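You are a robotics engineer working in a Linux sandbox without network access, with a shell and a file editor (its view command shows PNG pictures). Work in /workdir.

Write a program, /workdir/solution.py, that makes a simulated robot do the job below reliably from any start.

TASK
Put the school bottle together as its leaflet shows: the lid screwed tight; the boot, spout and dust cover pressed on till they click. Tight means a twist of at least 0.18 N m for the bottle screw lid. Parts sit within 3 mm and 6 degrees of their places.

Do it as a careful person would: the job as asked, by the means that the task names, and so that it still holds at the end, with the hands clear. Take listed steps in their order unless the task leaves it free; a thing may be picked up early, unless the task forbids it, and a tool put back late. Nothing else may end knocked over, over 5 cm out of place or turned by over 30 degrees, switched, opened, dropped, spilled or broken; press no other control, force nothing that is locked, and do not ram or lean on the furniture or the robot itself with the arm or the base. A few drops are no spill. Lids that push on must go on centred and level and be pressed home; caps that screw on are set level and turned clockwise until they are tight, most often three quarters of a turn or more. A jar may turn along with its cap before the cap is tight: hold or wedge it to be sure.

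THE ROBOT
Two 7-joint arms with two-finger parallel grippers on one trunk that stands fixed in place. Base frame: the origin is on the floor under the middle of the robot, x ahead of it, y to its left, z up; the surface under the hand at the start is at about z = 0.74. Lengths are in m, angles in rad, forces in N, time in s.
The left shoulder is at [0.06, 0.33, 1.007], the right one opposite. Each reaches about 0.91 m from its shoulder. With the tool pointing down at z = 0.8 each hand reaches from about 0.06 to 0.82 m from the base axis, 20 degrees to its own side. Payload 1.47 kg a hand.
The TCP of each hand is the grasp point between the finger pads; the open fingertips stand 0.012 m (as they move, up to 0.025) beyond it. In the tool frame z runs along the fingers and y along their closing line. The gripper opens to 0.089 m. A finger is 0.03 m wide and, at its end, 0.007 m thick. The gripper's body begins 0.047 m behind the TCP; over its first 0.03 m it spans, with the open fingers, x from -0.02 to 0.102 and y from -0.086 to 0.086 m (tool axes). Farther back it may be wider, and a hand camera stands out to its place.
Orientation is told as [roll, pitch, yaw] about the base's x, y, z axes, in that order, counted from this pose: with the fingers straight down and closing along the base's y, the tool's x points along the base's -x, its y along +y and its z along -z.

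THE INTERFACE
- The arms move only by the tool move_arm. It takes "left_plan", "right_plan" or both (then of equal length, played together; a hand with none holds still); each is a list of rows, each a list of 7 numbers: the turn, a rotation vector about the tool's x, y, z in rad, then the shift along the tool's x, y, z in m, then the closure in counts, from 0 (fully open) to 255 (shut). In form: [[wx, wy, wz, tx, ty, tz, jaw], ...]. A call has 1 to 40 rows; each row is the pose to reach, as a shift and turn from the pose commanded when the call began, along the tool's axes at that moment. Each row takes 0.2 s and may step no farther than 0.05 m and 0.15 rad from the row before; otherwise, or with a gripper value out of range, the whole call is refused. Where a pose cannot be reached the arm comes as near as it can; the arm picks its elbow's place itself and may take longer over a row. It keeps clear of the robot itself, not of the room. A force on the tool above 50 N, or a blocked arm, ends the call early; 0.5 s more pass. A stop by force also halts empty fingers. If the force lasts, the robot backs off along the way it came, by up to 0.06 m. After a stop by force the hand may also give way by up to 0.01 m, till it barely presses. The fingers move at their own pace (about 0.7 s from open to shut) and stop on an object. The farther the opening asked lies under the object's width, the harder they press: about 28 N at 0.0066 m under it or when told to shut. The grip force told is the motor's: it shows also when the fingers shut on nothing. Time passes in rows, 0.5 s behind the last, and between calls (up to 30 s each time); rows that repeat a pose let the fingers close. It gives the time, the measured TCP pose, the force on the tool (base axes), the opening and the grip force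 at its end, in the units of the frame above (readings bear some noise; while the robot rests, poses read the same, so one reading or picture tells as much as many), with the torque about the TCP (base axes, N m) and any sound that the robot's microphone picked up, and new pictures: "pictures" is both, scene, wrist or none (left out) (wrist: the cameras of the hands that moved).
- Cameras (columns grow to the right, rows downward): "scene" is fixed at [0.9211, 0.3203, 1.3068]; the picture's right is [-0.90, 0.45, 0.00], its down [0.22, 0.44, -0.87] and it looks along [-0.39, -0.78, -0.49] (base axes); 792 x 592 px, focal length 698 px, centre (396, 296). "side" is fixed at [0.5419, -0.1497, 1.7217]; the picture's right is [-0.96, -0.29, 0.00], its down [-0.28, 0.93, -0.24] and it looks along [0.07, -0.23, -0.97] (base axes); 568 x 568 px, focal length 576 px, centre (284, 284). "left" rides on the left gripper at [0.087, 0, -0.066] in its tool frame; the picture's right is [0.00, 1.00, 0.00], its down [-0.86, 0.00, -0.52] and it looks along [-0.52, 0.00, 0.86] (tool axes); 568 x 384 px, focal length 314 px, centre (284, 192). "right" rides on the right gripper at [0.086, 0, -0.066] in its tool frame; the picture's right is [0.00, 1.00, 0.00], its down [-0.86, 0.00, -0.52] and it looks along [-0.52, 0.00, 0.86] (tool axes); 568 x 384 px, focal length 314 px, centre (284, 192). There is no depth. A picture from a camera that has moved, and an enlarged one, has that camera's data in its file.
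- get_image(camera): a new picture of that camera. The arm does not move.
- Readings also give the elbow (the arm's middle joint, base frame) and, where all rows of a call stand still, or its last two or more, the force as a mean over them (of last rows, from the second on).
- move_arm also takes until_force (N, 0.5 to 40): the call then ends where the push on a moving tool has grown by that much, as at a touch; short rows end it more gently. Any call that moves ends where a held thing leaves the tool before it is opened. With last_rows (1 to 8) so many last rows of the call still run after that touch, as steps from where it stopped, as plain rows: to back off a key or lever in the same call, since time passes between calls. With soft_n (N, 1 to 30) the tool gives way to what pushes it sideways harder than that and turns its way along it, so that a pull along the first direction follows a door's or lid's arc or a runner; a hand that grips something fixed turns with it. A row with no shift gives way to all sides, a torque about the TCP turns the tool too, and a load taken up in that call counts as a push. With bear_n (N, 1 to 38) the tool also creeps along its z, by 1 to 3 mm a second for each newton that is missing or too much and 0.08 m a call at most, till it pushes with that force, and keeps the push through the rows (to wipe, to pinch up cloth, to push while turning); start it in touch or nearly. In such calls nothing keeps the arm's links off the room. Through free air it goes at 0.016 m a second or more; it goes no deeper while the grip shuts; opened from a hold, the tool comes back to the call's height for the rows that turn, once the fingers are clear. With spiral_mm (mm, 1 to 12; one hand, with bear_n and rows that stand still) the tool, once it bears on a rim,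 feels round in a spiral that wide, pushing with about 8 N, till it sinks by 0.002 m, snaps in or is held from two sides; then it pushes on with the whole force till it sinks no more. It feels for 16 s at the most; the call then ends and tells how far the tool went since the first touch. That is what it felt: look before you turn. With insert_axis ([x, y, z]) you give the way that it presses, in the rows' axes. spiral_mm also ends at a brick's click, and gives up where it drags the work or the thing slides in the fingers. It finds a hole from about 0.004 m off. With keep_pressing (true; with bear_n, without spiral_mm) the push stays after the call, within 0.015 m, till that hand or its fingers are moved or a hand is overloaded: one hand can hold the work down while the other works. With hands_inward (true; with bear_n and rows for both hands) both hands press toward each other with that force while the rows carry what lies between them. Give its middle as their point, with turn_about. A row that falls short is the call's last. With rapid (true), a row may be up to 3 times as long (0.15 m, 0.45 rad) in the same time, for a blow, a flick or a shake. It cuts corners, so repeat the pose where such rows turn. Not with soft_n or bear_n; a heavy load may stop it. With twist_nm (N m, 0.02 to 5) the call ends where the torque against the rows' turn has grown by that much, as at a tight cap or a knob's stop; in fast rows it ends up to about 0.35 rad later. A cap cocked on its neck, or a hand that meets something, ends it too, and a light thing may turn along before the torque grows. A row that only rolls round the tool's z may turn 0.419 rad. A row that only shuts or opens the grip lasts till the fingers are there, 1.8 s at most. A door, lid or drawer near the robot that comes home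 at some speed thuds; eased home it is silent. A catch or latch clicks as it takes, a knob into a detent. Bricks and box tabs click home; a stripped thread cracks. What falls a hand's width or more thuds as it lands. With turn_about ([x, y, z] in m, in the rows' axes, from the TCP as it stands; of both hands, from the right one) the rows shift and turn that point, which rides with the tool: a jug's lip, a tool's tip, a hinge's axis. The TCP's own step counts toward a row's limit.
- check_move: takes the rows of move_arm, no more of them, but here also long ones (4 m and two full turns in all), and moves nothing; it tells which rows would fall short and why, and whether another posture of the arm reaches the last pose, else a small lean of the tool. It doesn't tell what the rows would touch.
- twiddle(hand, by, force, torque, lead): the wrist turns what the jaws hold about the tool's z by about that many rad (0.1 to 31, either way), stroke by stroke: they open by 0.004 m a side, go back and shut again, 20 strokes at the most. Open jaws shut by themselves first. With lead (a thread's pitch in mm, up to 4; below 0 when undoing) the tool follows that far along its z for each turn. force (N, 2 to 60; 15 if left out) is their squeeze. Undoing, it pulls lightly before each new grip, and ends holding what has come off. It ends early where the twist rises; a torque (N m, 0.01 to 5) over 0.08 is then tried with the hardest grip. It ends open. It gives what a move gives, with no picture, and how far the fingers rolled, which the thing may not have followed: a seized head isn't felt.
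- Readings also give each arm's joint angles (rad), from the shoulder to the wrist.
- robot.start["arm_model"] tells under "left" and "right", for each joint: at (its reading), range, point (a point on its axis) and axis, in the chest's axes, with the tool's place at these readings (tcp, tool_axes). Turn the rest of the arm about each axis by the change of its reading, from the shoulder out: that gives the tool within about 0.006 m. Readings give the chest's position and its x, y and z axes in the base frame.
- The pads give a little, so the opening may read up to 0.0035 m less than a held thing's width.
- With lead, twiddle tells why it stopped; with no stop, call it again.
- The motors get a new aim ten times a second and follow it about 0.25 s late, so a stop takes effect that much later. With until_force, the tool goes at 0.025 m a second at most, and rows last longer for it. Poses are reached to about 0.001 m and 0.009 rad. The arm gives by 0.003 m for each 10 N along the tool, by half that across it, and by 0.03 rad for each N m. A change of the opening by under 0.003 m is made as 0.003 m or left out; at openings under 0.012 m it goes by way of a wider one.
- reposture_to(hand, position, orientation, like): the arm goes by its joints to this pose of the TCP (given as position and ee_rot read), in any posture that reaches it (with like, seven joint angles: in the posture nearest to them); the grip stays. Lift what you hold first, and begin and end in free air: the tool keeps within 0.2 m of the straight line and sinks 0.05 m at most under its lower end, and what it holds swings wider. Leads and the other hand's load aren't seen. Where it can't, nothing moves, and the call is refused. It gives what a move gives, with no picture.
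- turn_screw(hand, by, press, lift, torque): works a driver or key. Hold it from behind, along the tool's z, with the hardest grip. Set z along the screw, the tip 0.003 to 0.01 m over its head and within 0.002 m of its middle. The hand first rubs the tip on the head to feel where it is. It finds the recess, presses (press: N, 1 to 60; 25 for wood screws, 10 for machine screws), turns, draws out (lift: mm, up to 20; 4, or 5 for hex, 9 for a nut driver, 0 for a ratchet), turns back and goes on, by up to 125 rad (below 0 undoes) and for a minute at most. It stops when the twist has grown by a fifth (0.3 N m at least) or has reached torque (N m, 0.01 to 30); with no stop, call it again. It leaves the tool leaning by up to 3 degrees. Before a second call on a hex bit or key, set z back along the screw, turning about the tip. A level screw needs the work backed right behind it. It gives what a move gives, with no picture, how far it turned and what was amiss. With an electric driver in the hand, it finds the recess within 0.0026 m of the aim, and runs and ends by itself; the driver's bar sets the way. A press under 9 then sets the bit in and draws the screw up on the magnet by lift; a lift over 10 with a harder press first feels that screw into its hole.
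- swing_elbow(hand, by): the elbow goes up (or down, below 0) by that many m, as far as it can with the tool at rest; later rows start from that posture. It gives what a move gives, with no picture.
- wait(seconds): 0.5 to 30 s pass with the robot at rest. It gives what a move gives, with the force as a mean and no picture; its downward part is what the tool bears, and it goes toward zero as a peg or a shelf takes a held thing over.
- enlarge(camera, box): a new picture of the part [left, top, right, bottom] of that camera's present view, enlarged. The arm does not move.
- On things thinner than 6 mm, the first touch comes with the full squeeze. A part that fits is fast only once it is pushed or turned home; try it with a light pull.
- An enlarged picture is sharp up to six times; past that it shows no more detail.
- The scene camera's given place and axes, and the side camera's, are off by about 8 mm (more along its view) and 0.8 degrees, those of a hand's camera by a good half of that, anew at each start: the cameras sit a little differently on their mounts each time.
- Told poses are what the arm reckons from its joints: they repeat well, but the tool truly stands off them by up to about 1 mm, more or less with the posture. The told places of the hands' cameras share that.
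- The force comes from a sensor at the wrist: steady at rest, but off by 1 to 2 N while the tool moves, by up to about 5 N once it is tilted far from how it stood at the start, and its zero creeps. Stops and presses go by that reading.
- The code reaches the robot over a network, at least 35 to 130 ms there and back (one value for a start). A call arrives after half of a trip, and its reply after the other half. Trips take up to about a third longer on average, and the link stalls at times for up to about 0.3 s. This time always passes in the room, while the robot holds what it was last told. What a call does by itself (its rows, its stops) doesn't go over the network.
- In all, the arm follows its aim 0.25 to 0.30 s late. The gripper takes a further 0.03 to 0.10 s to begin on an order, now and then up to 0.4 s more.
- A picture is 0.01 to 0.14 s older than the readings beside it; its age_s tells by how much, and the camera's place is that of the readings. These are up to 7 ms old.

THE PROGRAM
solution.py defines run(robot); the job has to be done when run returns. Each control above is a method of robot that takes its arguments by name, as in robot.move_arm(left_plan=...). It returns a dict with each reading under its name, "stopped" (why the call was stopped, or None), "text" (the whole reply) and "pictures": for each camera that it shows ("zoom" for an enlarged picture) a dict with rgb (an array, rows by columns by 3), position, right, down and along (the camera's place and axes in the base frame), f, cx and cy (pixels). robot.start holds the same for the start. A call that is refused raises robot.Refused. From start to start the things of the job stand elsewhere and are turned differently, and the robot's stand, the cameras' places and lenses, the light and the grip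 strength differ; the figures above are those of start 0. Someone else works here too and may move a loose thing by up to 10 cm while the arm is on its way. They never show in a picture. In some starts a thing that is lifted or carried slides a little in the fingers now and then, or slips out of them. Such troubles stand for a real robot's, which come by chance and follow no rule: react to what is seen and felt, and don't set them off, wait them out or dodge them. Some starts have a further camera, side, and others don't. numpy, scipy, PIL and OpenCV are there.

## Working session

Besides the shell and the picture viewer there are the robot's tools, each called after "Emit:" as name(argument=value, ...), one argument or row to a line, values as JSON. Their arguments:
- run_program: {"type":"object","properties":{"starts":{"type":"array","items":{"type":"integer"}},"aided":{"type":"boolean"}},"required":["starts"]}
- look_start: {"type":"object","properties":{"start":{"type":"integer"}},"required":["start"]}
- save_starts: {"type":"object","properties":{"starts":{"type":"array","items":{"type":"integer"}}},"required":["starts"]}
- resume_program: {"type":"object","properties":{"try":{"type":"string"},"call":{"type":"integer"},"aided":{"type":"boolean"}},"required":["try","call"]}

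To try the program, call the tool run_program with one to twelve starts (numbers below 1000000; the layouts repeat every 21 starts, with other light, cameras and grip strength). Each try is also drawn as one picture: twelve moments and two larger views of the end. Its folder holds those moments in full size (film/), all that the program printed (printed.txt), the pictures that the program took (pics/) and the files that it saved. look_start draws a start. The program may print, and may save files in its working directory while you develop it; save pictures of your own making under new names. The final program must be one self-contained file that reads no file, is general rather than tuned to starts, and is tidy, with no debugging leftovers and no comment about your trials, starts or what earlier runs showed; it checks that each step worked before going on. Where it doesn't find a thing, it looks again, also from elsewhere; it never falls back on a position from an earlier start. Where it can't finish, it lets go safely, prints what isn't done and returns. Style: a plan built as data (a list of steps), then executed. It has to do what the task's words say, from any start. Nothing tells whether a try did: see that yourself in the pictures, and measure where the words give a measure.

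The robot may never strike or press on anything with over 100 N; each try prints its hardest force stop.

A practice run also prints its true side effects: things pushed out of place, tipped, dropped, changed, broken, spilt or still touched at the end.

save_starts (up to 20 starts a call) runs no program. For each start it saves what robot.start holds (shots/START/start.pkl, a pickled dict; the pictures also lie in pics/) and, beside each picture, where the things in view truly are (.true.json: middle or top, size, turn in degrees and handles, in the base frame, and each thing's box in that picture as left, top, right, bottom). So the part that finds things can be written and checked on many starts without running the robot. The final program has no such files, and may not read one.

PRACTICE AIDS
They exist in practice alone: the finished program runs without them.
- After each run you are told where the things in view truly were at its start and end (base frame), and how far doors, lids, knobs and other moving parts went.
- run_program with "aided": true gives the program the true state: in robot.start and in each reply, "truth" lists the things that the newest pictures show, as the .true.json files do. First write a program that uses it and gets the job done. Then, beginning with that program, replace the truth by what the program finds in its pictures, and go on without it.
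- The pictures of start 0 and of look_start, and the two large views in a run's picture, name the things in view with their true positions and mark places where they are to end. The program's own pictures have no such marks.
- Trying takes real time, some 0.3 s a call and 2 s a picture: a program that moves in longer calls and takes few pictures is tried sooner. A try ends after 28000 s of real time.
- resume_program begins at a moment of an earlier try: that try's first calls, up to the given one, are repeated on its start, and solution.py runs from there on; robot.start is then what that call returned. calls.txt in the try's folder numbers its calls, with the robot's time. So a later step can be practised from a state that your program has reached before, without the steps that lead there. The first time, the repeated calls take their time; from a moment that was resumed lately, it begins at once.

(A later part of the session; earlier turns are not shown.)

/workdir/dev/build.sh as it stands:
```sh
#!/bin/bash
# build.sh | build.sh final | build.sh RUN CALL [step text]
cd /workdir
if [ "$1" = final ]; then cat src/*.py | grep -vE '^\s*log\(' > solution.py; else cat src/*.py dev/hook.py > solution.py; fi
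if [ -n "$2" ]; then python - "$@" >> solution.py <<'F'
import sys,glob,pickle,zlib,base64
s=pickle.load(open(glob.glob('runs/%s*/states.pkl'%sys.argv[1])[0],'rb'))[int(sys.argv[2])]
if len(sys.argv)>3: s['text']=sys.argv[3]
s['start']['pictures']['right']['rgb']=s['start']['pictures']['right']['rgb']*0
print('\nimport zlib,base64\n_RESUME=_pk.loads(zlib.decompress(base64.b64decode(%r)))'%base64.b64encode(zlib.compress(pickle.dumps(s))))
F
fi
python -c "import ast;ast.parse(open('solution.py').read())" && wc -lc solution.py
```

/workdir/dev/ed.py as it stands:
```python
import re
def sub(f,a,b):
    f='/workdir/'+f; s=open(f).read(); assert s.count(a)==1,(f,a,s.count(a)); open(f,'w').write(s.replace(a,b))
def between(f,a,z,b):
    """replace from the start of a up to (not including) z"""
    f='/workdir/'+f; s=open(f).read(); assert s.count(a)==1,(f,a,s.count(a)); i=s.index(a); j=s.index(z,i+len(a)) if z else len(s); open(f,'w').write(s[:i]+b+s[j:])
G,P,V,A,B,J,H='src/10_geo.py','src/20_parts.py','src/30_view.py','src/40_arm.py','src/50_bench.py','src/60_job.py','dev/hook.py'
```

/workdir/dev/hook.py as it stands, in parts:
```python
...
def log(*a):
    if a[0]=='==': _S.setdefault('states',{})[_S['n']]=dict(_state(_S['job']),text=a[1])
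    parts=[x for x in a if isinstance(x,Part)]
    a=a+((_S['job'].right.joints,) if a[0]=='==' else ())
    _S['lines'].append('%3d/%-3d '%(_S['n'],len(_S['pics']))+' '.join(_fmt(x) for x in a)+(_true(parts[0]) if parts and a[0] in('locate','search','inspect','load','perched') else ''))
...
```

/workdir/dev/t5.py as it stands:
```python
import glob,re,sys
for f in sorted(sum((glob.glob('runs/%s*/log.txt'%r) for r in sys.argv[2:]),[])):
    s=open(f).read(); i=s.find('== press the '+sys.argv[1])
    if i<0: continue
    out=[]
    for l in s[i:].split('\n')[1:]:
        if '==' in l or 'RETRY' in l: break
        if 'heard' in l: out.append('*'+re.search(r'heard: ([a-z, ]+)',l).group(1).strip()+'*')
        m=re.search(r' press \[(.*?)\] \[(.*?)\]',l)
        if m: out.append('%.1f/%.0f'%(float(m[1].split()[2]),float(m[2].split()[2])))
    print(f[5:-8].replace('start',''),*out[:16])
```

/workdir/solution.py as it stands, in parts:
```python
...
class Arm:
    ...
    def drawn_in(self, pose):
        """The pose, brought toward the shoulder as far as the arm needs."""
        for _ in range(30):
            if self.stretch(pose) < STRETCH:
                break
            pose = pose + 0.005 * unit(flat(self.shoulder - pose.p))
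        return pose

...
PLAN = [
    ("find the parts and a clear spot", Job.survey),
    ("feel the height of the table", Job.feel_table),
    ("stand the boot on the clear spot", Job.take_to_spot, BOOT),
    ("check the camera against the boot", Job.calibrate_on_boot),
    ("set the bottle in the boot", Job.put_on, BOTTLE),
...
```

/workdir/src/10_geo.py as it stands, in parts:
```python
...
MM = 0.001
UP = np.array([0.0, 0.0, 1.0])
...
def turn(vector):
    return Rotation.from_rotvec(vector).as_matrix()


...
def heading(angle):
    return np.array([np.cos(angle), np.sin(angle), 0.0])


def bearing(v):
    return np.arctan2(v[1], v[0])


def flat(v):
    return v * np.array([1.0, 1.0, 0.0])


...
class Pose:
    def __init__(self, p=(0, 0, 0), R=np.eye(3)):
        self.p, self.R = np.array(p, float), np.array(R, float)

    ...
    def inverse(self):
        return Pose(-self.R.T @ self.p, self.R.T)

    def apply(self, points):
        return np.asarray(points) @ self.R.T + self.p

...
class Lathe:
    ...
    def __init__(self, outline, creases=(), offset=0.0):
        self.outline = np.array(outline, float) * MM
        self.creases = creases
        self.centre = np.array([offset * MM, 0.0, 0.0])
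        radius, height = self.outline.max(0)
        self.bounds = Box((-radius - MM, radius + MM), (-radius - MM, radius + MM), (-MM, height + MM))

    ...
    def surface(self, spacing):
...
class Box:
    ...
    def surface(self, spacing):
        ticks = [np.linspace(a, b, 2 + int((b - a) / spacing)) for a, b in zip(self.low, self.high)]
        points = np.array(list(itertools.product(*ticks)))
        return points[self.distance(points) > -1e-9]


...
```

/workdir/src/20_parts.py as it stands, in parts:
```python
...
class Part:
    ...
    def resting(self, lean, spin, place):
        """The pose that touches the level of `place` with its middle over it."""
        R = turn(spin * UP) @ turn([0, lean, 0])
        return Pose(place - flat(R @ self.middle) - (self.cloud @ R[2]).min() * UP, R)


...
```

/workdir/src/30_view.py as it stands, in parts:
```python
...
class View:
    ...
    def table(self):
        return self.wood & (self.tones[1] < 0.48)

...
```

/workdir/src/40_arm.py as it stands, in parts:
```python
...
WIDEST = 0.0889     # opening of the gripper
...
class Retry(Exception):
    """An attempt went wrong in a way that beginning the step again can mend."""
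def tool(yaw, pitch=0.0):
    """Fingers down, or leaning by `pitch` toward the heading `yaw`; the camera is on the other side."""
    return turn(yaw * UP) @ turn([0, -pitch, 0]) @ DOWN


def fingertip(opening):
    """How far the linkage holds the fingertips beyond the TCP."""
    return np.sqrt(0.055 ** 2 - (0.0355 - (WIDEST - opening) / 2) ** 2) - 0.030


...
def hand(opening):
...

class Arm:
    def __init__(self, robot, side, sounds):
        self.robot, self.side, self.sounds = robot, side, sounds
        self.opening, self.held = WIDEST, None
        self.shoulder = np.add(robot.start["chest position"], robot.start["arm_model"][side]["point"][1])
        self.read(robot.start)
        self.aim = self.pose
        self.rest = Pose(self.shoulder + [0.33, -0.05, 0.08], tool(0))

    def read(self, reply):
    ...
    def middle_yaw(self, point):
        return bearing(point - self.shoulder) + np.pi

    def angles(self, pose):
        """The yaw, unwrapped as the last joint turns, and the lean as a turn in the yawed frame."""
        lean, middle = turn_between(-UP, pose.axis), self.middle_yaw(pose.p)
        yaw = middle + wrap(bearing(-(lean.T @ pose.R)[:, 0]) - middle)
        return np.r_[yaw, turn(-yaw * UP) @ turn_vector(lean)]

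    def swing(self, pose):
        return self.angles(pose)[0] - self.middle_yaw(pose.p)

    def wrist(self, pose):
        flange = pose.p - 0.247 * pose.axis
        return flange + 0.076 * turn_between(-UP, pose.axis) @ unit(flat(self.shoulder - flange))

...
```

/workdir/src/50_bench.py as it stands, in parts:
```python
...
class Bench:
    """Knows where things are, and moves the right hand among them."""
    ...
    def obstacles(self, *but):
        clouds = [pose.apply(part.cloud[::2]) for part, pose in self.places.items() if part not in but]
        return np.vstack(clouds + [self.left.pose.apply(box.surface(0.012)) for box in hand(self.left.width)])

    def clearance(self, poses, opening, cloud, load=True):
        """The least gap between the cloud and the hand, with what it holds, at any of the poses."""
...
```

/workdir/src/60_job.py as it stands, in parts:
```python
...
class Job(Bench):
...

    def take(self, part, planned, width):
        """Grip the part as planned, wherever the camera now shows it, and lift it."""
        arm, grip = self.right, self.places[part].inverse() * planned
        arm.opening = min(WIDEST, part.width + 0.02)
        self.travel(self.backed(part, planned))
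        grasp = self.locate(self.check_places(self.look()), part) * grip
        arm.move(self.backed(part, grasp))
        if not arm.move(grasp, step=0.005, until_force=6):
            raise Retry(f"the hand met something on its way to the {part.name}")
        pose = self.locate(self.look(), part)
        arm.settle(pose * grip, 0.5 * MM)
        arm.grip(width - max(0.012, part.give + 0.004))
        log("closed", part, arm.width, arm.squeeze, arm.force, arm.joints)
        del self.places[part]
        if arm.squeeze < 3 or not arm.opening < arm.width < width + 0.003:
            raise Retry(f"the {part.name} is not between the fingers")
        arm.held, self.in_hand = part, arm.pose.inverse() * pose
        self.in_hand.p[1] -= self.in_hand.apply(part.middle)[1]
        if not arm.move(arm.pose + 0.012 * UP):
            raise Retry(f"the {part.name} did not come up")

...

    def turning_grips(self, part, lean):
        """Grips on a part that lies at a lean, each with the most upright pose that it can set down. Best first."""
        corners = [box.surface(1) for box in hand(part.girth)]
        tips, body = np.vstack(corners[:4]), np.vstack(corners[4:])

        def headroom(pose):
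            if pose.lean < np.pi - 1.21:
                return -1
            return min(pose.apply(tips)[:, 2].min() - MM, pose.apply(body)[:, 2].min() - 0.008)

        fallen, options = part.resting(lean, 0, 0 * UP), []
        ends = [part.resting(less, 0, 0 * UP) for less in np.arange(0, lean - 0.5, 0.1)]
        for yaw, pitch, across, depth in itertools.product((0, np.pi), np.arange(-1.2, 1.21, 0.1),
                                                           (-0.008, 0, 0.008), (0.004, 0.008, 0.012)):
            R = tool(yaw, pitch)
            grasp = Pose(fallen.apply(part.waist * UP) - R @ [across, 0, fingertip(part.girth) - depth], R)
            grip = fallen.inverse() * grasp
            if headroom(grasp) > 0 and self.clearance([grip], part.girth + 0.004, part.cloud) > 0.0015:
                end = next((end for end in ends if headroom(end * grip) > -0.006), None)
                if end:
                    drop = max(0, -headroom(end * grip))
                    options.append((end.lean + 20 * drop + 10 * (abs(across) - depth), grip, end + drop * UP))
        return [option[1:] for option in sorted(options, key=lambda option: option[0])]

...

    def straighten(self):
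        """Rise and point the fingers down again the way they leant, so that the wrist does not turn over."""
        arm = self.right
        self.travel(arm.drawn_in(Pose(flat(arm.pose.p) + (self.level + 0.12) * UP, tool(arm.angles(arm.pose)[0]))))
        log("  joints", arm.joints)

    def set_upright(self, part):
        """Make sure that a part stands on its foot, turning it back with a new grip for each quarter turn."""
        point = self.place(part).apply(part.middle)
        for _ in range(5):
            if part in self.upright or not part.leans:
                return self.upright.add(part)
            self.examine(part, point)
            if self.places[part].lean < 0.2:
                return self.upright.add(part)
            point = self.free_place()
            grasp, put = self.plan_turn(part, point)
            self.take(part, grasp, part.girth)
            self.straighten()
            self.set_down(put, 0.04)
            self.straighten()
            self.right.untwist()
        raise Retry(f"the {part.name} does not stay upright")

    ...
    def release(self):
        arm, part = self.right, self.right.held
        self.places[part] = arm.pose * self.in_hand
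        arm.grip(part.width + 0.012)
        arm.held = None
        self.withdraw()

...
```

```bash
cd /workdir; cat src/50_bench.py
```

```text
# ---------------------------------------------------------------- the bench

AHEAD = (0.56, 0, 0)    # from the right shoulder to the middle of the table area that is surveyed


class Bench:
    """Knows where things are, and moves the right hand among them."""

    def __init__(self, robot):
        self.robot, self.sounds = robot, []
        self.right, self.left = Arm(robot, "right", self.sounds), Arm(robot, "left", self.sounds)
        self.camera = Camera("right")
        self.first_view = View(robot.start["pictures"]["right"], self.camera)
        self.hand_from_camera = self.first_view.told.inverse() * self.right.pose
        self.level = 0.74
        self.places = {}
        self.upright = set()
        self.work = None
        self.in_hand = None
        self.clutter = np.zeros((0, 3))

    # ---- seeing

    def bodies(self, *but):
        """What may hide a part: the other parts, and the left hand."""
        bodies = [(part.solids, pose) for part, pose in self.places.items() if part not in but]
        if self.right.held and self.right.held not in but:
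            bodies.append((self.right.held.solids, self.right.pose * self.in_hand))
        return bodies + [(hand(self.left.width), self.left.pose)]

    def place(self, part):
        if part not in self.places:
            raise Retry(f"the {part.name} has not been found")
        return self.places[part]

    def view(self, reply, name):
        view = View(reply["pictures"][name], self.camera)
        view.hand = view.told * self.hand_from_camera
        view.screens.append((fingers(self.right.width), view.hand))
        return view

    def look(self):
        self.right.play([self.right.pose] * 2)
        return self.view(self.robot.get_image(camera="right"), "right")

    def zoom(self, view, part, pose):
        corners = view.project(pose.apply(part.cloud))
        low, high = np.clip([corners.min(0), corners.max(0)], 0, view.size)
        size = view.size * np.clip(((high - low + 0.012 * view.scale(pose.p)) / view.size).max(), 1 / 5, 1)
        corner = np.clip((low + high - size) / 2, 0, view.size - size)
        return self.view(self.robot.enlarge(camera="right", box=[int(v) for v in (*corner, *(corner + size))]), "zoom")

    def measure(self, view, part, pose, screens):
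        """Fit a part that rests near a pose: the pose, the support of its edges, and the close view."""
        starts = [pose, slide_to_match(view, part, pose, 0.012, screens)[0]]
        pose, _ = max((fit([view], part, start, ON_TABLE, reach=3 * MM, screens=screens) for start in starts),
                      key=lambda item: item[1])
        close = self.zoom(view, part, pose)
        return *fit([close], part, pose, ON_TABLE, reach=1.2 * MM, screens=screens), close

    def locate(self, view, part):
        """Measure a part that should be in the view, near its known place."""
        screens = self.bodies(part)
        pose, support, _ = self.measure(view, part, self.place(part), screens)
        share = coverage(view, part, pose, screens)
        log("locate", part, pose, share, support)
        share = 0.4 if share is None else share
        if share < 0.25 or support + share / 4 < 0.45:
            del self.places[part]
            raise Retry(f"the {part.name} is not where it was")
        self.places[part] = pose
        return pose

    def check_places(self, view):
        """Make sure that the loose parts in the view are still where they were."""
        for part in self.loose():
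            if part in self.places:
                share = coverage(view, part, self.places[part], self.bodies(part), least=0.7)
                log("  seen", part, share) if share is not None and share < 0.4 else None
                if share is not None and share < 0.1:
                    raise Retry(f"the {part.name} is not where it was")
        return view

    def look_from(self, point, swing, height):
        """Look at a point of the table from above, with the last joint turned by `swing`."""
        yaw = self.right.middle_yaw(point) + swing
        above = Pose(flat(point) - 0.37 * height * heading(yaw) + (self.level + height) * UP, tool(yaw))
        self.right.opening = WIDEST
        self.travel(self.right.drawn_in(above))
        return self.look()

    def survey_views(self, offset=AHEAD, swings=(-2.6, -1.3, 0.0, 1.4)):
        return [self.look_from(self.right.shoulder + offset, swing, 0.32) for swing in swings]

    def examine(self, part, point):
        """Look closely from three sides at a part that may have fallen over, and find how it lies."""
        self.places.pop(part, None)
        leans, screens, views, closes = np.radians([0, *part.leans]), self.bodies(), [], []
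        for swing in np.array([2.1, 0.0, -2.1]) * (1 if self.right.swing(self.right.pose) > 0 else -1):
            views.append(self.look_from(point, swing, 0.14))
            found = [pose for pose, _ in candidates(views[-1:], part, self.level, leans, screens)
                     if np.linalg.norm(flat(pose.p - point)) < 0.15]
            if found:
                point = found[0].apply(part.middle)
                closes.append(self.zoom(views[-1], part, found[0]))
        pose, support = tell_lie(views, closes, part, flat(point) + self.level * UP, screens)
        log("search", part, pose, np.degrees(bearing(pose.axis)), support)
        if support < 0.45:
            raise Retry(f"the {part.name} is not where it was")
        self.places[part] = pose

    def loose(self):
        """The parts that are still to go on."""
        return [part for part in PARTS if not self.work or part not in self.work.members]

    def search(self, views):
        """Find afresh the work and the loose parts, however they lie, looking from elsewhere for any that is missing.

        Only the parts that have not moved are still known to be upright.
        """
        before, self.places = self.places, {}
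        missing = [self.work] * bool(self.work) + self.loose()
        for elsewhere in (None, (0.6, 0.17, 0), (0.45, -0.17, 0)):
            if elsewhere and missing:
                views += self.survey_views(elsewhere, (1.0, -1.2))
            for part in list(missing):
                self.places.pop(part, None)
                pose, score = find(views, part, self.level, [0.0], self.bodies())
                if score < 0.4 or before and (part not in before or np.linalg.norm(pose.p - before[part].p) > 0.008):
                    self.upright.discard(part)
                if score < 0.7 and part not in self.upright and part is not self.work:
                    fallen = find(views, part, self.level, np.radians(part.leans), self.bodies())
                    pose, score = fallen if fallen[1] > score + 0.05 else (pose, score)
                log("search", part, pose, score)
                if score > 0.4:
                    self.places[part] = pose
                if score > 0.5:
                    missing.remove(part)
        self.map_table(views)

    def map_table(self, views):
        """Mark on a grid how far the bare table reaches round each point, and where unknown things stand on it."""
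        self.cell = 0.005
        x, y = np.meshgrid(np.arange(0.1, 1.05, self.cell), np.arange(-0.9, 0.2, self.cell), indexing="ij")
        self.grid = np.stack([x, y, np.full_like(x, self.level)], -1)
        points = self.grid.reshape(-1, 3)
        seen, table, wood = np.zeros((3, len(points)))
        for view in views:
            sees = view.sees(points, self.bodies())
            column, row = np.clip(view.project(points), 0, view.size - 1).round().astype(int).T
            seen += sees
            table += sees & view.table[row, column]
            wood += sees & view.wood[row, column]
        known = np.zeros(len(points), bool)
        for part, pose in self.places.items():
            known |= np.linalg.norm(flat(points - pose.apply(part.middle)), axis=1) < part.size + 0.008

        def cleaned(mask, *operations):
            mask = mask.reshape(x.shape).astype(np.uint8)
            for operation in operations:
                mask = cv2.morphologyEx(mask, operation, np.ones((3, 3)))
            return mask

        bare = cleaned(known | (table > 0.4 * seen), cv2.MORPH_OPEN, cv2.MORPH_CLOSE)
        self.room = cv2.distanceTransform(bare, cv2.DIST_L2, 5) * self.cell
        border = self.grid[cleaned(~known & (seen > 1) & (wood == 0), cv2.MORPH_CLOSE, cv2.MORPH_OPEN,
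                                   cv2.MORPH_GRADIENT) > 0][::8]
        self.clutter = np.vstack([border + height * UP for height in np.arange(0.01, 0.17, 0.03)])

    # ---- keeping clear

    def obstacles(self, *but):
        clouds = [pose.apply(part.cloud[::2]) for part, pose in self.places.items() if part not in but]
        return np.vstack(clouds + [self.left.pose.apply(box.surface(0.012)) for box in hand(self.left.width)])

    def clearance(self, poses, opening, cloud, load=True):
        """The least gap between the cloud and the hand, with what it holds, at any of the poses."""
        gap, boxes = 0.05, hand(opening)
        for pose in poses:
            near = pose.local(cloud[np.linalg.norm(cloud - (pose.p - 0.07 * pose.axis), axis=1) < 0.28])
            if len(near):
                gap = min(gap, *(box.distance(near).min() for box in boxes))
                for solid in self.right.held.solids if self.right.held and load else ():
                    gap = min(gap, solid.bounds.distance(self.in_hand.local(near) - solid.centre).min())
        return gap

    def travel(self, target):
        """Go up, across and down to a pose, as low as is safe."""
        arm, cloud = self.right, np.vstack([self.obstacles(), self.clutter])
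        opening, best = max(arm.width, arm.opening), None
        wanted = min(0.025, *(self.clearance([end], opening, cloud) - 0.002 for end in (arm.pose, target)))
        for lift in np.arange(0, 0.33, 0.02):
            height = max(arm.pose.p[2], target.p[2]) + lift
            over = [arm.drawn_in(end + (height - end.p[2]) * UP) for end in (arm.pose, target)]
            legs = [arm.line(arm.pose, over[0]), list(map(arm.drawn_in, arm.line(*over))), arm.line(over[1], target)]
            spare = min(self.clearance(legs[1], opening, cloud) - (0.025 if lift else max(wanted, 0.012)),
                        self.clearance(legs[0] + legs[2], opening, cloud) - min(wanted, 0.004))
            if best is None or spare > best[0]:
                best = spare, legs
            if spare >= 0:
                break
        for leg in best[1]:
            gap = arm.pose.inverse() * leg[-1]
            guard = {"until_force": 10} if leg[-1].p[2] < arm.pose.p[2] - 0.004 else {}
            if np.linalg.norm(gap.p) > 1.5 * MM or np.linalg.norm(turn_vector(gap.R)) > 0.015:
                if not arm.follow(leg, **guard):
                    raise Retry("the hand met something on its way")
```

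View /workdir/runs/057_start7741/film.png

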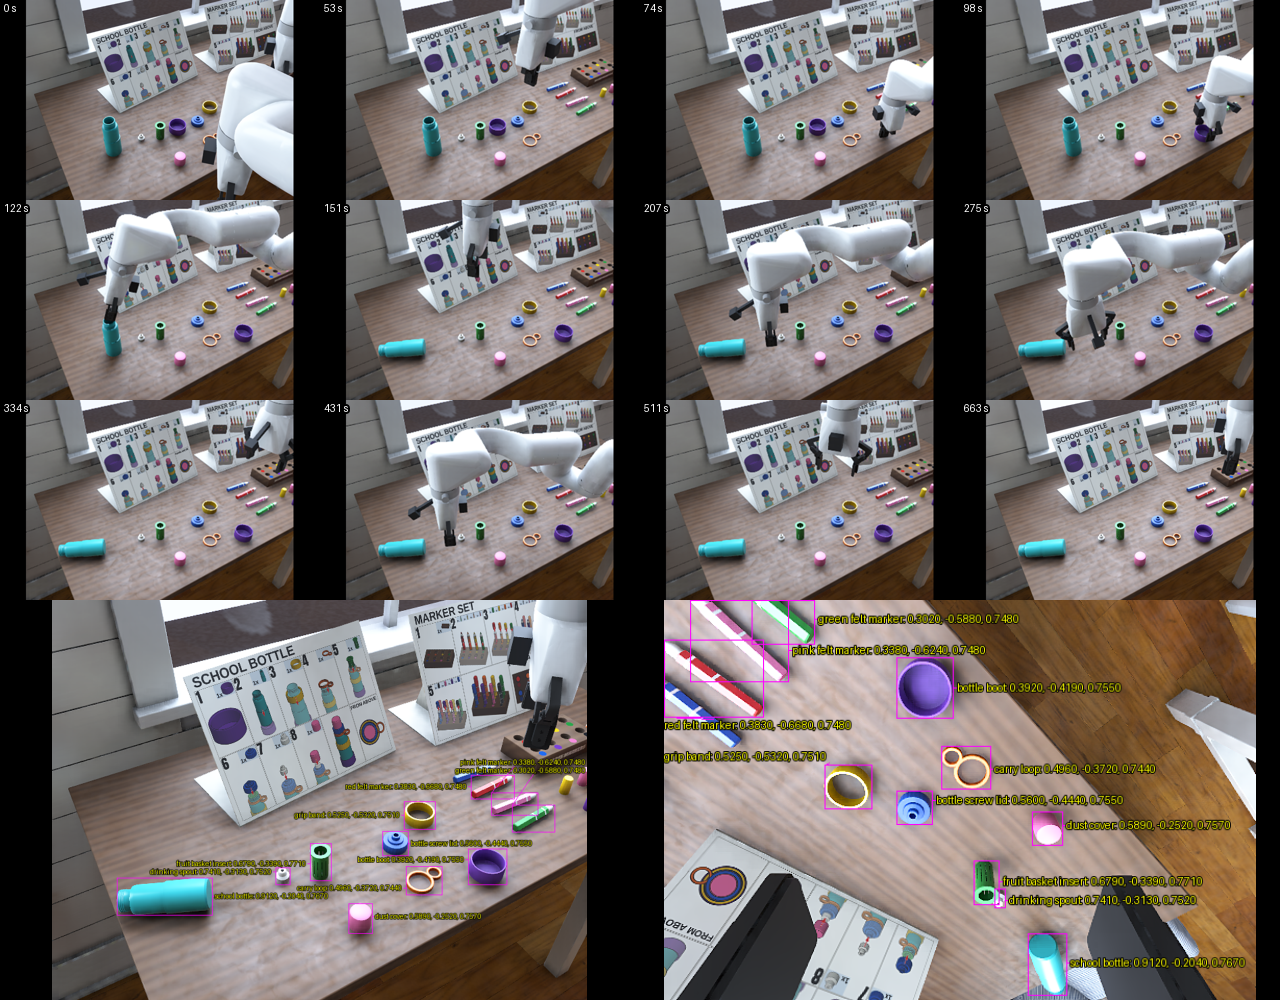

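```bash
cd /workdir; for s in 14408 2021 5523 6630; do echo "-- $s"; grep -E "heard|== press|RETRY" runs/057_start$s/log.txt | cut -c1-60 | tr '\n' ';'; echo; done; python dev/t5.py dust 057 | cut -c1-230; python dev/t5.py spout 057 | cut -c1-200
```

```text
-- 14408
 77/18     ! heard: thud [-0.30 1.07 1.32 1.01 -1.01 1.64 -1; 77/18  RETRY the bottle has slipped out of the fingers;233/59  == press the bottle into the boot [-0.61 0.70 1.16 1;249/61     ! heard: snap [-0.61 0.72 1.13 1.69 -0.70 1.19 -1;559/122 == press the spout home [-0.42 0.47 0.87 1.61 -0.38 ;571/124    ! heard: snap, pop [-0.43 0.48 0.86 1.63 -0.38 1.;572/124    ! heard: snap [-0.43 0.48 0.86 1.64 -0.38 1.20 -0;616/136 == press the dust cover home [-0.50 0.51 0.97 1.60 -;630/138    ! heard: snap [-0.49 0.52 0.96 1.62 -0.45 1.24 -1;
-- 2021
 96/24  == press the bottle into the boot [-0.76 0.85 1.37 1;111/26     ! heard: snap [-0.76 0.88 1.33 1.70 -0.88 1.30 -1;366/84  == press the spout home [-0.71 0.70 1.27 1.59 -0.68 ;379/86     ! heard: snap, pop [-0.71 0.71 1.26 1.62 -0.70 1.;403/88     ! heard: snap [-0.70 0.73 1.22 1.66 -0.72 1.26 -2;446/100 == press the dust cover home [-0.55 0.50 0.97 1.61 -;458/102    ! heard: snap [-0.55 0.51 0.96 1.63 -0.44 1.23 0.;
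-- 5523
 99/24  == press the bottle into the boot [-1.25 0.55 1.52 2;115/26     ! heard: snap [-1.20 0.56 1.43 2.08 -0.65 1.07 0.;360/84  == press the spout home [-1.18 0.12 1.30 2.01 -0.13 ;373/86     ! heard: snap, pop [-1.14 0.16 1.27 2.03 -0.17 1.;374/86     ! heard: snap [-1.14 0.15 1.27 2.03 -0.17 1.07 -0;417/98  == press the dust cover home [-1.19 0.15 1.32 1.99 -;429/100    ! heard: snap [-1.18 0.15 1.31 2.03 -0.17 1.08 -0;
-- 6630
 90/24  == press the bottle into the boot [-0.46 0.69 0.99 1;106/26     ! heard: snap [-0.46 0.71 0.96 1.56 -0.61 1.19 0.;372/84  == press the spout home [-0.35 0.58 0.83 1.45 -0.43 ;388/86     ! heard: snap, pop [-0.35 0.57 0.82 1.50 -0.44 1.;389/86     ! heard: snap [-0.36 0.58 0.82 1.49 -0.43 1.25 0.;432/98  == press the dust cover home [-0.25 0.52 0.68 1.46 -;450/100    ! heard: snap [-0.24 0.53 0.67 1.48 -0.33 1.25 0.;
057_11074 1.9/5 1.7/7 1.7/10 1.6/14 1.5/16 *snap* 0.2/18
057_12185 1.9/3 1.9/8 1.8/11 1.6/15 1.6/18 1.4/21 *snap* 0.2/24
057_13296 1.4/4 1.4/8 0.9/10 *snap* 0.2/13
057_14408 1.5/4 1.6/6 1.4/9 1.2/13 1.2/16 1.1/20 1.0/24 *snap* 0.2/25
057_2021 1.8/3 1.6/7 1.3/11 *snap* 0.1/12
057_3305 1.7/6 1.5/9 1.4/13 1.2/16 *snap* 0.3/20
057_4417 1.9/4 1.5/8 1.7/10 1.5/13 *snap* 0.6/15
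057_5523 1.5/4 1.3/9 0.8/13 *snap* -0.1/18
057_6630 1.7/3 1.6/7 1.5/9 1.4/14 1.4/16 1.3/18 1.2/22 1.1/25 *snap* 0.3/28
057_8852 1.4/4 1.4/10 1.2/14 1.1/18 *snap* -0.2/20
057_9963 1.8/5 1.6/10 1.3/14 1.2/17 *snap* 0.2/21
057_11074 2.0/4 1.9/7 1.8/10 1.7/14 1.6/17 *snap* 0.7/20
057_12185 2.1/3 2.0/8 1.9/11 1.8/15 1.7/18 *snap* 0.7/20
057_13296 1.6/3 1.5/8 1.4/11 1.3/16 *snap* 0.1/17
057_14408 2.1/2 1.9/6 1.8/9 *snap, pop* 0.8/12 *snap* 0.7/15
057_2021 2.1/4 2.0/8 1.9/11 1.5/16 *snap, pop* 0.6/18 0.4/22 0.4/25 0.3/27 0.3/32 0.2/35 0.2/39 0.2/42 1.0/3 0.7/8 0.6/11
057_3305 2.0/4 1.9/10 1.8/13 1.7/18 1.6/21 1.5/24 *snap* 0.6/28
057_4417 2.0/3 1.5/7 1.4/10 *snap* 0.6/13
057_5523 1.8/4 1.6/10 1.5/13 1.3/19 *snap, pop* 0.3/21 *snap* 0.2/24
057_6630 2.2/4 2.0/7 1.9/10 1.9/14 1.9/17 1.8/21 1.7/23 *snap, pop* 0.5/26 *snap* 0.5/29
057_8852 1.7/4 1.7/10 1.6/13 1.5/19 1.4/22 1.3/26 *snap* 0.2/30
057_9963 1.7/6 1.6/10 *snap* 0.5/12
```

```bash
cd /workdir/dev; python - <<'F'
from ed import *
sub(A,"        for _ in range(30):\n            if self.stretch","        for _ in range(100):\n            if self.stretch")
F
cd ..; dev/build.sh final; awk 'length>120' solution.py | wc -l
```

```text
 1628 80346 solution.py
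0
```

Emit:
run_program(
  starts=[20001,20002],
)

```text
start 20001: the program ran to its end; ended at 711 s after 449 calls; force stops 0; side effects: none; picture: runs/058_start20001/film.png
truly, at the start (base frame, m): bottle boot middle [0.662, -0.44, 0.755], turned -125.0 degrees; grip band middle [0.606, -0.56, 0.751], turned -53.0 degrees; carry loop middle [0.541, -0.381, 0.744], turned -136.0 degrees; fruit basket insert middle [0.778, -0.398, 0.771], turned -71.0 degrees; school bottle middle [0.81, -0.205, 0.813], turned -152.0 degrees; bottle screw lid middle [0.513, -0.481, 0.755], turned -125.0 degrees; drinking spout middle [0.59, -0.258, 0.752], turned -106.0 degrees; dust cover middle [0.631, -0.303, 0.757], turned -148.0 degrees; green felt marker middle [0.302, -0.588, 0.748], turned -41.0 degrees; pink felt marker middle [0.338, -0.624, 0.748], turned -48.0 degrees; red felt marker middle [0.383, -0.668, 0.748], turned -43.0 degrees; blue felt marker middle [0.419, -0.705, 0.748], turned -49.0 degrees
truly, at the end (base frame, m): bottle boot middle [0.411, -0.409, 0.755], turned -128.0 degrees; grip band middle [0.412, -0.409, 0.825], turned -43.0 degrees; carry loop middle [0.401, -0.414, 0.873], turned -154.0 degrees; fruit basket insert middle [0.412, -0.409, 0.862], turned -79.0 degrees; school bottle middle [0.411, -0.409, 0.818], turned -165.0 degrees; bottle screw lid middle [0.411, -0.409, 0.895], turned -112.0 degrees; drinking spout middle [0.411, -0.409, 0.914], turned -131.0 degrees; dust cover middle [0.411, -0.409, 0.914], turned -164.0 degrees; pencil pouch middle [0.683, 0.435, 0.937], turned -51.0 degrees; green felt marker middle [0.302, -0.588, 0.748], turned -41.0 degrees; packed supply bin middle [0.673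, 0.43, 0.906], turned -51.0 degrees; pink felt marker middle [0.338, -0.624, 0.748], turned -48.0 degrees; red felt marker middle [0.383, -0.668, 0.748], turned -43.0 degrees; backpack middle [0.632, 0.379, 0.796], turned 135.0 degrees
done

start 20002: the program ran to its end; ended at 709 s after 428 calls; force stops 0; side effects: none; picture: runs/058_start20002/film.png
truly, at the start (base frame, m): bottle boot middle [0.662, -0.361, 0.755], turned -124.0 degrees; grip band middle [0.633, -0.599, 0.751], turned -69.0 degrees; carry loop middle [0.515, -0.474, 0.744], turned -111.0 degrees; fruit basket insert middle [0.803, -0.316, 0.771], turned -30.0 degrees; school bottle middle [0.68, -0.173, 0.813], turned -109.0 degrees; bottle screw lid middle [0.582, -0.405, 0.755], turned -150.0 degrees; drinking spout middle [0.748, -0.245, 0.752], turned -132.0 degrees; dust cover middle [0.545, -0.309, 0.757], turned -98.0 degrees; green felt marker middle [0.302, -0.588, 0.748], turned -41.0 degrees; pink felt marker middle [0.338, -0.624, 0.748], turned -48.0 degrees; red felt marker middle [0.383, -0.668, 0.748], turned -43.0 degrees; blue felt marker middle [0.419, -0.705, 0.748], turned -49.0 degrees; yellow marker cap middle [0.238, -0.691, 0.759], turned -45.0 degrees; purple marker cap middle [0.194, -0.648, 0.759], turned -45.0 degrees; pink marker cap middle [0.198, -0.731, 0.759], turned -45.0 degrees; red marker cap middle [0.154, -0.687, 0.759], turned -45.0 degrees
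truly, at the end (base frame, m): bottle boot middle [0.409, -0.409, 0.755], turned -135.0 degrees; grip band middle [0.41, -0.409, 0.825], turned -55.0 degrees; carry loop middle [0.398, -0.413, 0.873], turned -156.0 degrees; fruit basket insert middle [0.41, -0.409, 0.862], turned -44.0 degrees; school bottle middle [0.409, -0.409, 0.818], turned -139.0 degrees; bottle screw lid middle [0.409, -0.409, 0.895], turned -40.0 degrees; drinking spout middle [0.409, -0.409, 0.914], turned -150.0 degrees; dust cover middle [0.409, -0.409, 0.914], turned -113.0 degrees; green felt marker middle [0.302, -0.588, 0.748], turned -41.0 degrees; packed supply bin middle [0.673, 0.43, 0.906], turned -51.0 degrees; pink felt marker middle [0.338, -0.624, 0.748], turned -48.0 degrees; red felt marker middle [0.383, -0.668, 0.748], turned -43.0 degrees; backpack middle [0.632, 0.379, 0.796], turned 135.0 degrees
done
```

```bash
cd /workdir; cp solution.py dev/good_058.py; rm -rf dev/src_058; cp -r src dev/src_058; sed -n '/def tell_lie/,/^def [a-z_]*(/p' src/30_view.py | head -50; for f in runs/0[345]*/log.txt; do grep -H -A14 "slipped out" $f | grep -E "search (bottle|lid|spout|dust|fruit|grip|carry|boot).*lean" | head -1 | cut -c1-120; done
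```

```text
def tell_lie(views, closes, part, place, screens):
    """Try every way that a part can rest near a place: the pose whose edges the close views support best."""
    fits = []
    for lean in np.radians([0, *part.leans]):
        for spin in part.spins(lean, 12):
            pose = part.resting(lean, spin, place)
            pose.p = np.median([slide_to_match(view, part, pose, 0.015, screens)[0].p for view in views], axis=0)
            fits.append(fit(views, part, pose, ON_TABLE, reach=4 * MM, screens=screens))
    lies = []
    for pose, _ in sorted(fits, key=lambda item: -item[1])[:8]:
        supports = [fit([close], part, pose, ON_TABLE, reach=1.5 * MM, screens=screens)[1] for close in closes]
        lies.append((pose, sum(supports) / max(len(closes), 2)))
    log("  lies", *["%d/%d:%.2f" % (np.degrees(q.lean), np.degrees(bearing(q.axis)), s) for q, s in lies])
    return max(lies, key=lambda item: item[1] + 0.05 * (item[0].lean < 0.2))


def contour(view, part, pose, screens):
runs/030_start3/log.txt-234/61  search spout [674.1 -207.3 754.5] lean 112.0 0.61 T[670 -197 733] tilt 109
runs/032_start10/log.txt- 90/22  search bottle [724.4 -391.7 766.5] lean 90.0 0.44 T[692 -327 726] tilt 92
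runs/032_start9/log.txt-496/126 search fruit basket [741.0 -407.1 754.3] lean 86.0 0.69 T[713 -420 733] tilt 86
runs/043_start1009/log.txt- 90/22  search bottle [590.9 -303.3 766.7] lean 90.0 0.67
runs/043_start1016/log.txt-223/56  search fruit basket [613.1 -398.2 802.5] lean 180.0 0.84
runs/057_start14408/log.txt- 94/22  search bottle [763.5 -139.9 765.9] lean 90.0 0.60
runs/057_start7741/log.txt- 83/22  search bottle [842.5 -226.7 766.6] lean 90.0 0.61
```

```bash
cd /workdir; cat dev/drop.py | head -40; sed -n '/RETRY the bottle has slipped/,/== press the bottle/p' runs/057_start14408/log.txt | grep -vE "search (boot|grip|carry|fruit|lid|dust|spout)|either|pushed" | cut -c1-200 | head -30; grep -n "girth" src/*.py | cut -c1-150
```

```text
def _drop(job,part,pitch,height):
    arm=job.right
    job.pick(part)
    place=job.free_place()
    yaw=arm.middle_yaw(place)+_RNG.choice([-1,1])*_RNG.uniform(1.2,1.9)
    job.travel(Pose(place+height*UP,tool(yaw,-pitch)))
    arm.grip(WIDEST); arm.held=None
    job.robot.wait(seconds=3)
    job.straighten()
    job.regroup()
    job.set_upright(part)
_RNG=np.random.default_rng(5)
ATTEMPTS=1
def _try(job,*a):
    try: _drop(job,*a)
    except (Retry,job.robot.Refused) as e:
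        log('RETRY',str(e)); job.regroup()
        try: job.set_upright(a[0])
        except (Retry,job.robot.Refused) as e: log('RETRY',str(e)); job.regroup()
_D=lambda *a:('drop %s'%a[0].name,_try,*a)
PLAN[2:]=[_D(SPOUT,1.3,.07),_D(BAND,1.45,.06),_D(BOOT,1.45,.065),_D(COVER,1.2,.09),_D(LID,1.2,.1),_D(SPOUT,.6,.15),_D(LOOP,.3,.2)]
 77/18  RETRY the bottle has slipped out of the fingers
 79/18     ! right hand out of reach, approached as far as the arm can: row 4 (row 4: the arm is stretched; short by 0.01 m and 0.0 rad) [0.07 1.03 1.18 0.40 -1.00 1.93 -1.81]
 80/18     ! right hand out of reach, approached as far as the arm can: row 1 (row 1: the arm is stretched; short by 0.014 m and 0.0 rad) [0.07 1.03 1.17 0.38 -1.00 1.93 -1.81]
 81/18  untwisted [-1.01 -0.63 0.60 2.14 0.34 1.55 2.63]
 94/22  search bottle [763.5 -139.9 765.9] lean 90.0 0.60
 98/23  perched bottle 0
115/29    lies 90/10:0.77 90/10:0.77 90/-162:0.26 89/-169:0.27 89/56:0.07 0/29:0.13 90/88:0.06 89/-121:0.06
115/29  search bottle [763.6 -139.9 765.9] lean 90.0 10.59 0.77
115/29  turn bottle 90.00 57.30 [3.3 -0.0 0.6 0.0] -0.0700 [1.48 -0.00 1.17 0.00] -1.55 [-8.0 0.0 10.6]
121/31  locate bottle [763.7 -140.2 765.9] lean 90.0 0.96 0.69
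126/33  locate bottle [762.9 -139.5 765.9] lean 90.0 0.94 0.59
128/33  closed bottle 0.0489 27.80 [0.20 0.40 -0.30] [-0.09 1.38 0.83 0.85 -1.22 0.65 0.56]
131/33    joints [-0.15 1.13 0.96 0.91 -0.85 1.42 0.38]
136/33  stand [-0.08 0.38 -1.20] 0.0489 [-0.07 0.91 0.48 1.50 -1.32 1.75 2.52]
141/33    joints [-0.81 0.67 0.98 1.76 -0.64 1.06 2.07]
156/39    lies 90/-95:0.59 89/90:0.21 90/-117:0.08 89/58:0.11 90/-61:0.09 90/119:0.07 0/160:0.08 90/-152:0.07
156/39  search bottle [626.8 -328.1 765.9] lean 90.0 -95.92 0.59
156/39  turn bottle 90.00 0.0000 [4.6 -0.0 0.7 0.0] 1.64 [4.6 -0.0 -0.9 0.0] 1.55 [0.0 0.0 10.6]
161/41  locate bottle [625.8 -328.2 765.9] lean 90.0 0.98 0.56
166/43  locate bottle [625.8 -327.2 765.9] lean 90.0 0.97 0.58
170/43  closed bottle 0.0489 27.90 [0.70 0.70 -0.80] [-1.33 1.51 1.39 1.61 -0.82 1.20 -1.41]
173/43    joints [-1.16 1.03 1.38 1.71 -1.04 1.33 -1.05]
176/43  stand [0.72 0.62 0.73] 0.0484 [-0.67 0.76 1.12 1.98 -1.29 1.74 -0.47]
180/43    joints [-1.29 0.94 1.55 2.13 -1.02 1.23 -0.73]
183/43  untwisted [-1.01 -0.64 0.61 2.14 0.34 1.55 2.63]
198/49    lies 0/-54:0.89 89/-54:0.12 90/65:0.11 89/-81:0.10 90/-177:0.11 90/-115:0.12 90/32:0.07 90/121:0.08
198/49  search bottle [520.9 -381.6 738.9] -54.92 0.89
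198/49  grasp bottle 2.00 [0.00 0.00 0.00] 0.0000
203/51  locate bottle [520.9 -381.9 738.9] 0.90 0.85
208/53  locate bottle [521.2 -381.9 738.9] 0.88 0.82
src/20_parts.py:27:        self.girth = 2 * self.cloud[np.abs(self.cloud[:, 2] - self.waist) < 3 * MM, 0].max()
src/60_job.py:147:        corners = [box.surface(1) for box in hand(part.girth)]
src/60_job.py:160:            grasp = Pose(fallen.apply(part.waist * UP) - R @ [across, 0, fingertip(part.girth) - depth], R)
src/60_job.py:162:            if headroom(grasp) > 0 and self.clearance([grip], part.girth + 0.004, part.cloud) > 0.0015:
src/60_job.py:211:            self.take(part, grasp, part.girth)
```

```bash
cd /workdir/dev; head -22 ../src/10_geo.py; python - <<'F'
from ed import *
sub(P,'''        self.girth = 2 * self.cloud[np.abs(self.cloud[:, 2] - self.waist) < 3 * MM, 0].max()

''','''
    def girth(self, height):
        return 2 * self.cloud[np.abs(self.cloud[:, 2] - height) < 3 * MM, 0].max()

''')
sub(A,'''class Arm:
''','''@lru_cache
def hand_corners(opening):
    corners = [box.surface(1) for box in hand(opening)]
    return np.vstack(corners[:4]), np.vstack(corners[4:])


def headroom(pose, opening, level=0.0):
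    """How far the hand can sink till it is too near the table. There is none if it leans too much."""
    tips, body = (pose.apply(corners)[:, 2].min() - level for corners in hand_corners(opening))
    return min(tips - MM, body - 0.008) if pose.lean >= np.pi - 1.21 else -1


class Arm:
''')
between(J,"    def turning_grips(self, part, lean):","    def straighten(self):",'''    def turning_grips(self, part, lean, height):
        """Grips at a height of a part that lies at a lean, each with the most upright pose that it can set down.

        The best come first. The last ones can only carry the part as it lies.
        """
        fallen, girth, options = part.resting(lean, 0, 0 * UP), part.girth(height), []
        ends = [part.resting(less, 0, 0 * UP) for less in np.arange(0, lean - 0.5, 0.1)] + [fallen]
        for yaw, pitch, across, depth in itertools.product((0, np.pi), np.arange(-1.2, 1.21, 0.1),
                                                           (-0.008, 0, 0.008), (0.004, 0.008, 0.012)):
            R = tool(yaw, pitch)
            grasp = Pose(fallen.apply(height * UP) - R @ [across, 0, fingertip(girth) - depth], R)
            grip = fallen.inverse() * grasp
            if headroom(grasp, girth) > 0 and self.clearance([grip], girth + 0.004, part.cloud) > 0.0015:
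                end = next(end for end in ends if headroom(end * grip, girth) > -0.006)
                drop = max(0, -headroom(end * grip, girth))
                options.append((end.lean + 20 * drop + 10 * (abs(across) - depth), grip, end + drop * UP))
        return [option[1:] for option in sorted(options, key=lambda option: option[0])]

    def plan_turn(self, part, place):
        """How to take a fallen part and set it down at `place`, as upright as the hand can turn it.

        Returns the two tool poses and the part's width at the grip. To reach one that lies far out, the hand
        rolls round it or takes it near its foot.
        """
        arm, pose = self.right, self.places[part]
        others, centre = np.vstack([self.obstacles(part), self.clutter]), flat(pose.apply(part.middle))
        spins = np.arange(0, 2 * np.pi, 0.3) if pose.lean > 3 else [bearing(pose.axis)]
        lies = [part.resting(pose.lean, spin, centre + self.level * UP) for spin in spins]
        sideways = arm.middle_yaw(place) + np.add.outer([0, 0.4, -0.4, 0.8, -0.8], [np.pi / 2, -np.pi / 2]).ravel()

        def forearm_clear(pose):
            forearm = np.linspace(arm.wrist(pose), arm.shoulder, 12)
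            return np.linalg.norm(forearm[:, None] - others[::10], axis=2).min() > 0.075

        def first_free(poses, opening):
            ways = ([pose, pose + -0.06 * pose.axis, pose + 0.05 * UP] for pose in poses)
            return next((way[0] for way in ways if all(map(arm.reaches, way)) and forearm_clear(way[0])
                         and self.clearance(way, opening, others) > 0.006), None)

        for height in (part.waist, min(part.waist, 0.025)):
            girth, grips = part.girth(height), self.turning_grips(part, pose.lean, height)
            opening = self.opening_for(part, girth)
            for roll, (grip, end) in itertools.product((0, 0.25, -0.25, 0.5, -0.5), grips):
                grasps = (lie * Pose(0 * UP, turn(roll * UP)) * grip for lie in lies)
                grasp = first_free((grasp for grasp in grasps
                                    if min(headroom(grasp, gap, self.level) for gap in (girth, opening)) > 0), opening)
                put = grasp and first_free((Pose(place, turn(spin * UP)) * end * grip for spin in sideways), opening)
                if put:
                    log("turn", part, np.degrees(pose.lean), np.degrees(end.lean), height, roll, arm.angles(grasp), arm.swing(grasp), arm.angles(put), arm.swing(put), grip.inverse().apply(height * UP) * 1e3)
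                    return grasp, put, girth
        raise Retry(f"no way to take the fallen {part.name}")

''')
sub(J,'''            grasp, put = self.plan_turn(part, point)
            self.take(part, grasp, part.girth)
''','''            grasp, put, girth = self.plan_turn(part, point)
            self.take(part, grasp, girth)
''')
sub(J,'''    def take(self, part, planned, width):
''','''    @staticmethod
    def opening_for(part, width):
        return min(WIDEST, max(part.width, width - 0.004) + 0.02)

    def take(self, part, planned, width):
''')
sub(J,"        arm.opening = min(WIDEST, part.width + 0.02)\n","        arm.opening = self.opening_for(part, width)\n")
sub(J,"        arm.grip(part.width + 0.012)\n        arm.held = None","        arm.grip(max(part.width, arm.width) + 0.012)\n        arm.held = None")
sub(J,"(self.level + 0.12) * UP, tool(arm.angles(arm.pose)[0]))))","(self.level + 0.15) * UP, tool(arm.angles(arm.pose)[0]))))")
sub(G,"from functools import partial","from functools import lru_cache, partial")
F
cd ..; dev/build.sh 057_start7741 54; cat > dev/t9.py <<'F'
# which lying poses of the bottle can be planned for
import sys,pickle,glob,time,importlib.util,numpy as np
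def load(path):
    sp=importlib.util.spec_from_file_location('m',path); m=importlib.util.module_from_spec(sp); sys.modules['m']=m; sp.loader.exec_module(m); return m
st=pickle.load(open('runs/057_start7741/states.pkl','rb'))[54]
class R: start=st['start']; Refused=Exception
for path in sys.argv[1:]:
    m=load(path); m.log=lambda *a:None
    j=m.Job.__new__(m.Job); m.Bench.__init__(j,R); vars(j).update(st['plain']); j.left.pose=m.Pose(j.left.shoulder+[.3,-.08,.08],m.tool(.5))
    part=m.BOTTLE; print(path)
    for r in (.68,.72,.76,.80,.84,.88,.92):
        row=[]; t=time.time()
        for a in range(0,181,30):
            c=m.flat(j.right.shoulder)+r*m.heading(.15)+j.level*m.UP
            j.places={part:part.resting(np.pi/2,.15+np.radians(a),c)}
            try: g=j.plan_turn(part,np.array([.55,-.33,j.level])); row.append('ok')
            except m.Retry: row.append('--')
        print(r,*row,'%.0fs'%(time.time()-t))
F
cat src/*.py | grep -vE '^\s*log\(' > /tmp/new.py; python dev/t9.py dev/good_058.py /tmp/new.py
```

```text
import copy
import itertools
import re
from dataclasses import dataclass
from functools import cached_property, partial

import cv2
import numpy as np
from scipy.ndimage import map_coordinates
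from scipy.spatial.transform import Rotation

MM = 0.001
UP = np.array([0.0, 0.0, 1.0])


# ---------------------------------------------------------------- geometry

def unit(v):
    return v / np.maximum(np.linalg.norm(v, axis=-1, keepdims=True), 1e-12)


def turn(vector):
  1747 296536 solution.py
dev/good_058.py
0.68 ok ok ok ok ok ok ok 5s
0.72 ok ok ok -- ok ok ok 5s
0.76 ok ok -- -- ok ok ok 5s
0.8 ok -- -- -- -- ok ok 5s
0.84 -- -- -- -- -- ok ok 5s
0.88 -- -- -- -- -- -- ok 6s
0.92 -- -- -- -- -- -- -- 5sTraceback (most recent call last):
  File "<stdin>", line 92, in <module>
  File "/workdir/dev/ed.py", line 3, in sub
    f='/workdir/'+f; s=open(f).read(); assert s.count(a)==1,(f,a,s.count(a)); open(f,'w').write(s.replace(a,b))
                                              ^^^^^^^^^^^^^
AssertionError: ('/workdir/src/10_geo.py', 'from functools import partial', 0)
Traceback (most recent call last):
  File "/workdir/dev/t9.py", line 8, in <module>
    m=load(path); m.log=lambda *a:None
  File "/workdir/dev/t9.py", line 4, in load
    sp=importlib.util.spec_from_file_location('m',path); m=importlib.util.module_from_spec(sp); sys.modules['m']=m; sp.loader.exec_module(m); return m
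                                                                                                                    ~~~~~~~~~~~~~~~~~~~~~^^^
  File "/tmp/new.py", line 688, in <module>
    @lru_cache
     ^^^^^^^^^
NameError: name 'lru_cache' is not defined
```

```bash
cd /workdir; sed -i 's/^from functools import cached_property, partial/from functools import cached_property, lru_cache, partial/' src/10_geo.py; cat src/*.py | grep -vE '^\s*log\(' > /tmp/new.py; python dev/t9.py /tmp/new.py; dev/build.sh 057_start7741 54; cat >> solution.py <<'F'
del PLAN[6:]
F
```

```text
/tmp/new.py
0.68 ok ok ok ok ok ok ok 5s
0.72 ok ok ok ok ok ok ok 5s
0.76 ok ok ok ok ok ok ok 5s
0.8 ok ok ok ok ok ok ok 5s
0.84 ok ok ok -- ok ok ok 8s
0.88 ok ok -- -- -- ok ok 10s
0.92 -- -- -- -- -- -- -- 12s
  1747 296547 solution.py
```

Emit:
resume_program(
  try="057_start7741",
  call=68,
)

```text
start 7741: the program ran to its end; ended at 681 s after 280 calls; force stops 0; side effects: none; picture: runs/059_start7741/film.png
truly, at the start (base frame, m): bottle boot middle [0.627, -0.39, 0.755], turned -149.0 degrees; grip band middle [0.525, -0.532, 0.751], turned -40.0 degrees; carry loop middle [0.496, -0.372, 0.744], turned -129.0 degrees; fruit basket insert middle [0.679, -0.339, 0.771], turned -39.0 degrees; school bottle middle [0.817, -0.241, 0.813], turned -101.0 degrees; bottle screw lid middle [0.56, -0.444, 0.755], turned -155.0 degrees; drinking spout middle [0.741, -0.313, 0.752], turned -139.0 degrees; dust cover middle [0.589, -0.252, 0.757], turned -148.0 degrees; green felt marker middle [0.302, -0.588, 0.748], turned -41.0 degrees; pink felt marker middle [0.338, -0.624, 0.748], turned -48.0 degrees; red felt marker middle [0.383, -0.668, 0.748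], turned -43.0 degrees; blue felt marker middle [0.419, -0.705, 0.748], turned -49.0 degrees
truly, at the end (base frame, m): bottle boot middle [0.39, -0.42, 0.755], turned -162.0 degrees; grip band middle [0.525, -0.532, 0.751], turned -40.0 degrees; carry loop middle [0.488, -0.371, 0.744], turned -126.0 degrees; fruit basket insert middle [0.68, -0.338, 0.771], turned -42.0 degrees; school bottle middle [0.39, -0.42, 0.818], turned 27.0 degrees; bottle screw lid middle [0.553, -0.48, 0.755], turned -162.0 degrees; drinking spout middle [0.741, -0.313, 0.752], turned -139.0 degrees; dust cover middle [0.605, -0.199, 0.757], turned -146.0 degrees; green felt marker middle [0.302, -0.588, 0.748], turned -41.0 degrees; pink felt marker middle [0.338, -0.624, 0.748], turned -48.0 degrees; red felt marker middle [0.383, -0.668, 0.748], turned -43.0 degrees; blue felt marker middle [0.419, -0.705, 0.748], turned -49.0 degrees; purple marker cap middle [0.194, -0.648, 0.759], turned -45.0 degrees; yellow marker cap middle [0.238, -0.691, 0.759], turned -45.0 degrees; red marker cap middle [0.154, -0.687, 0.759], turned -45.0 degrees; pink marker cap middle [0.198, -0.731, 0.759], turned -45.0 degrees
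set the bottle in the boot: the bottle is not where it was
set the bottle in the boot: the bottle has slipped out of the fingers
done
```

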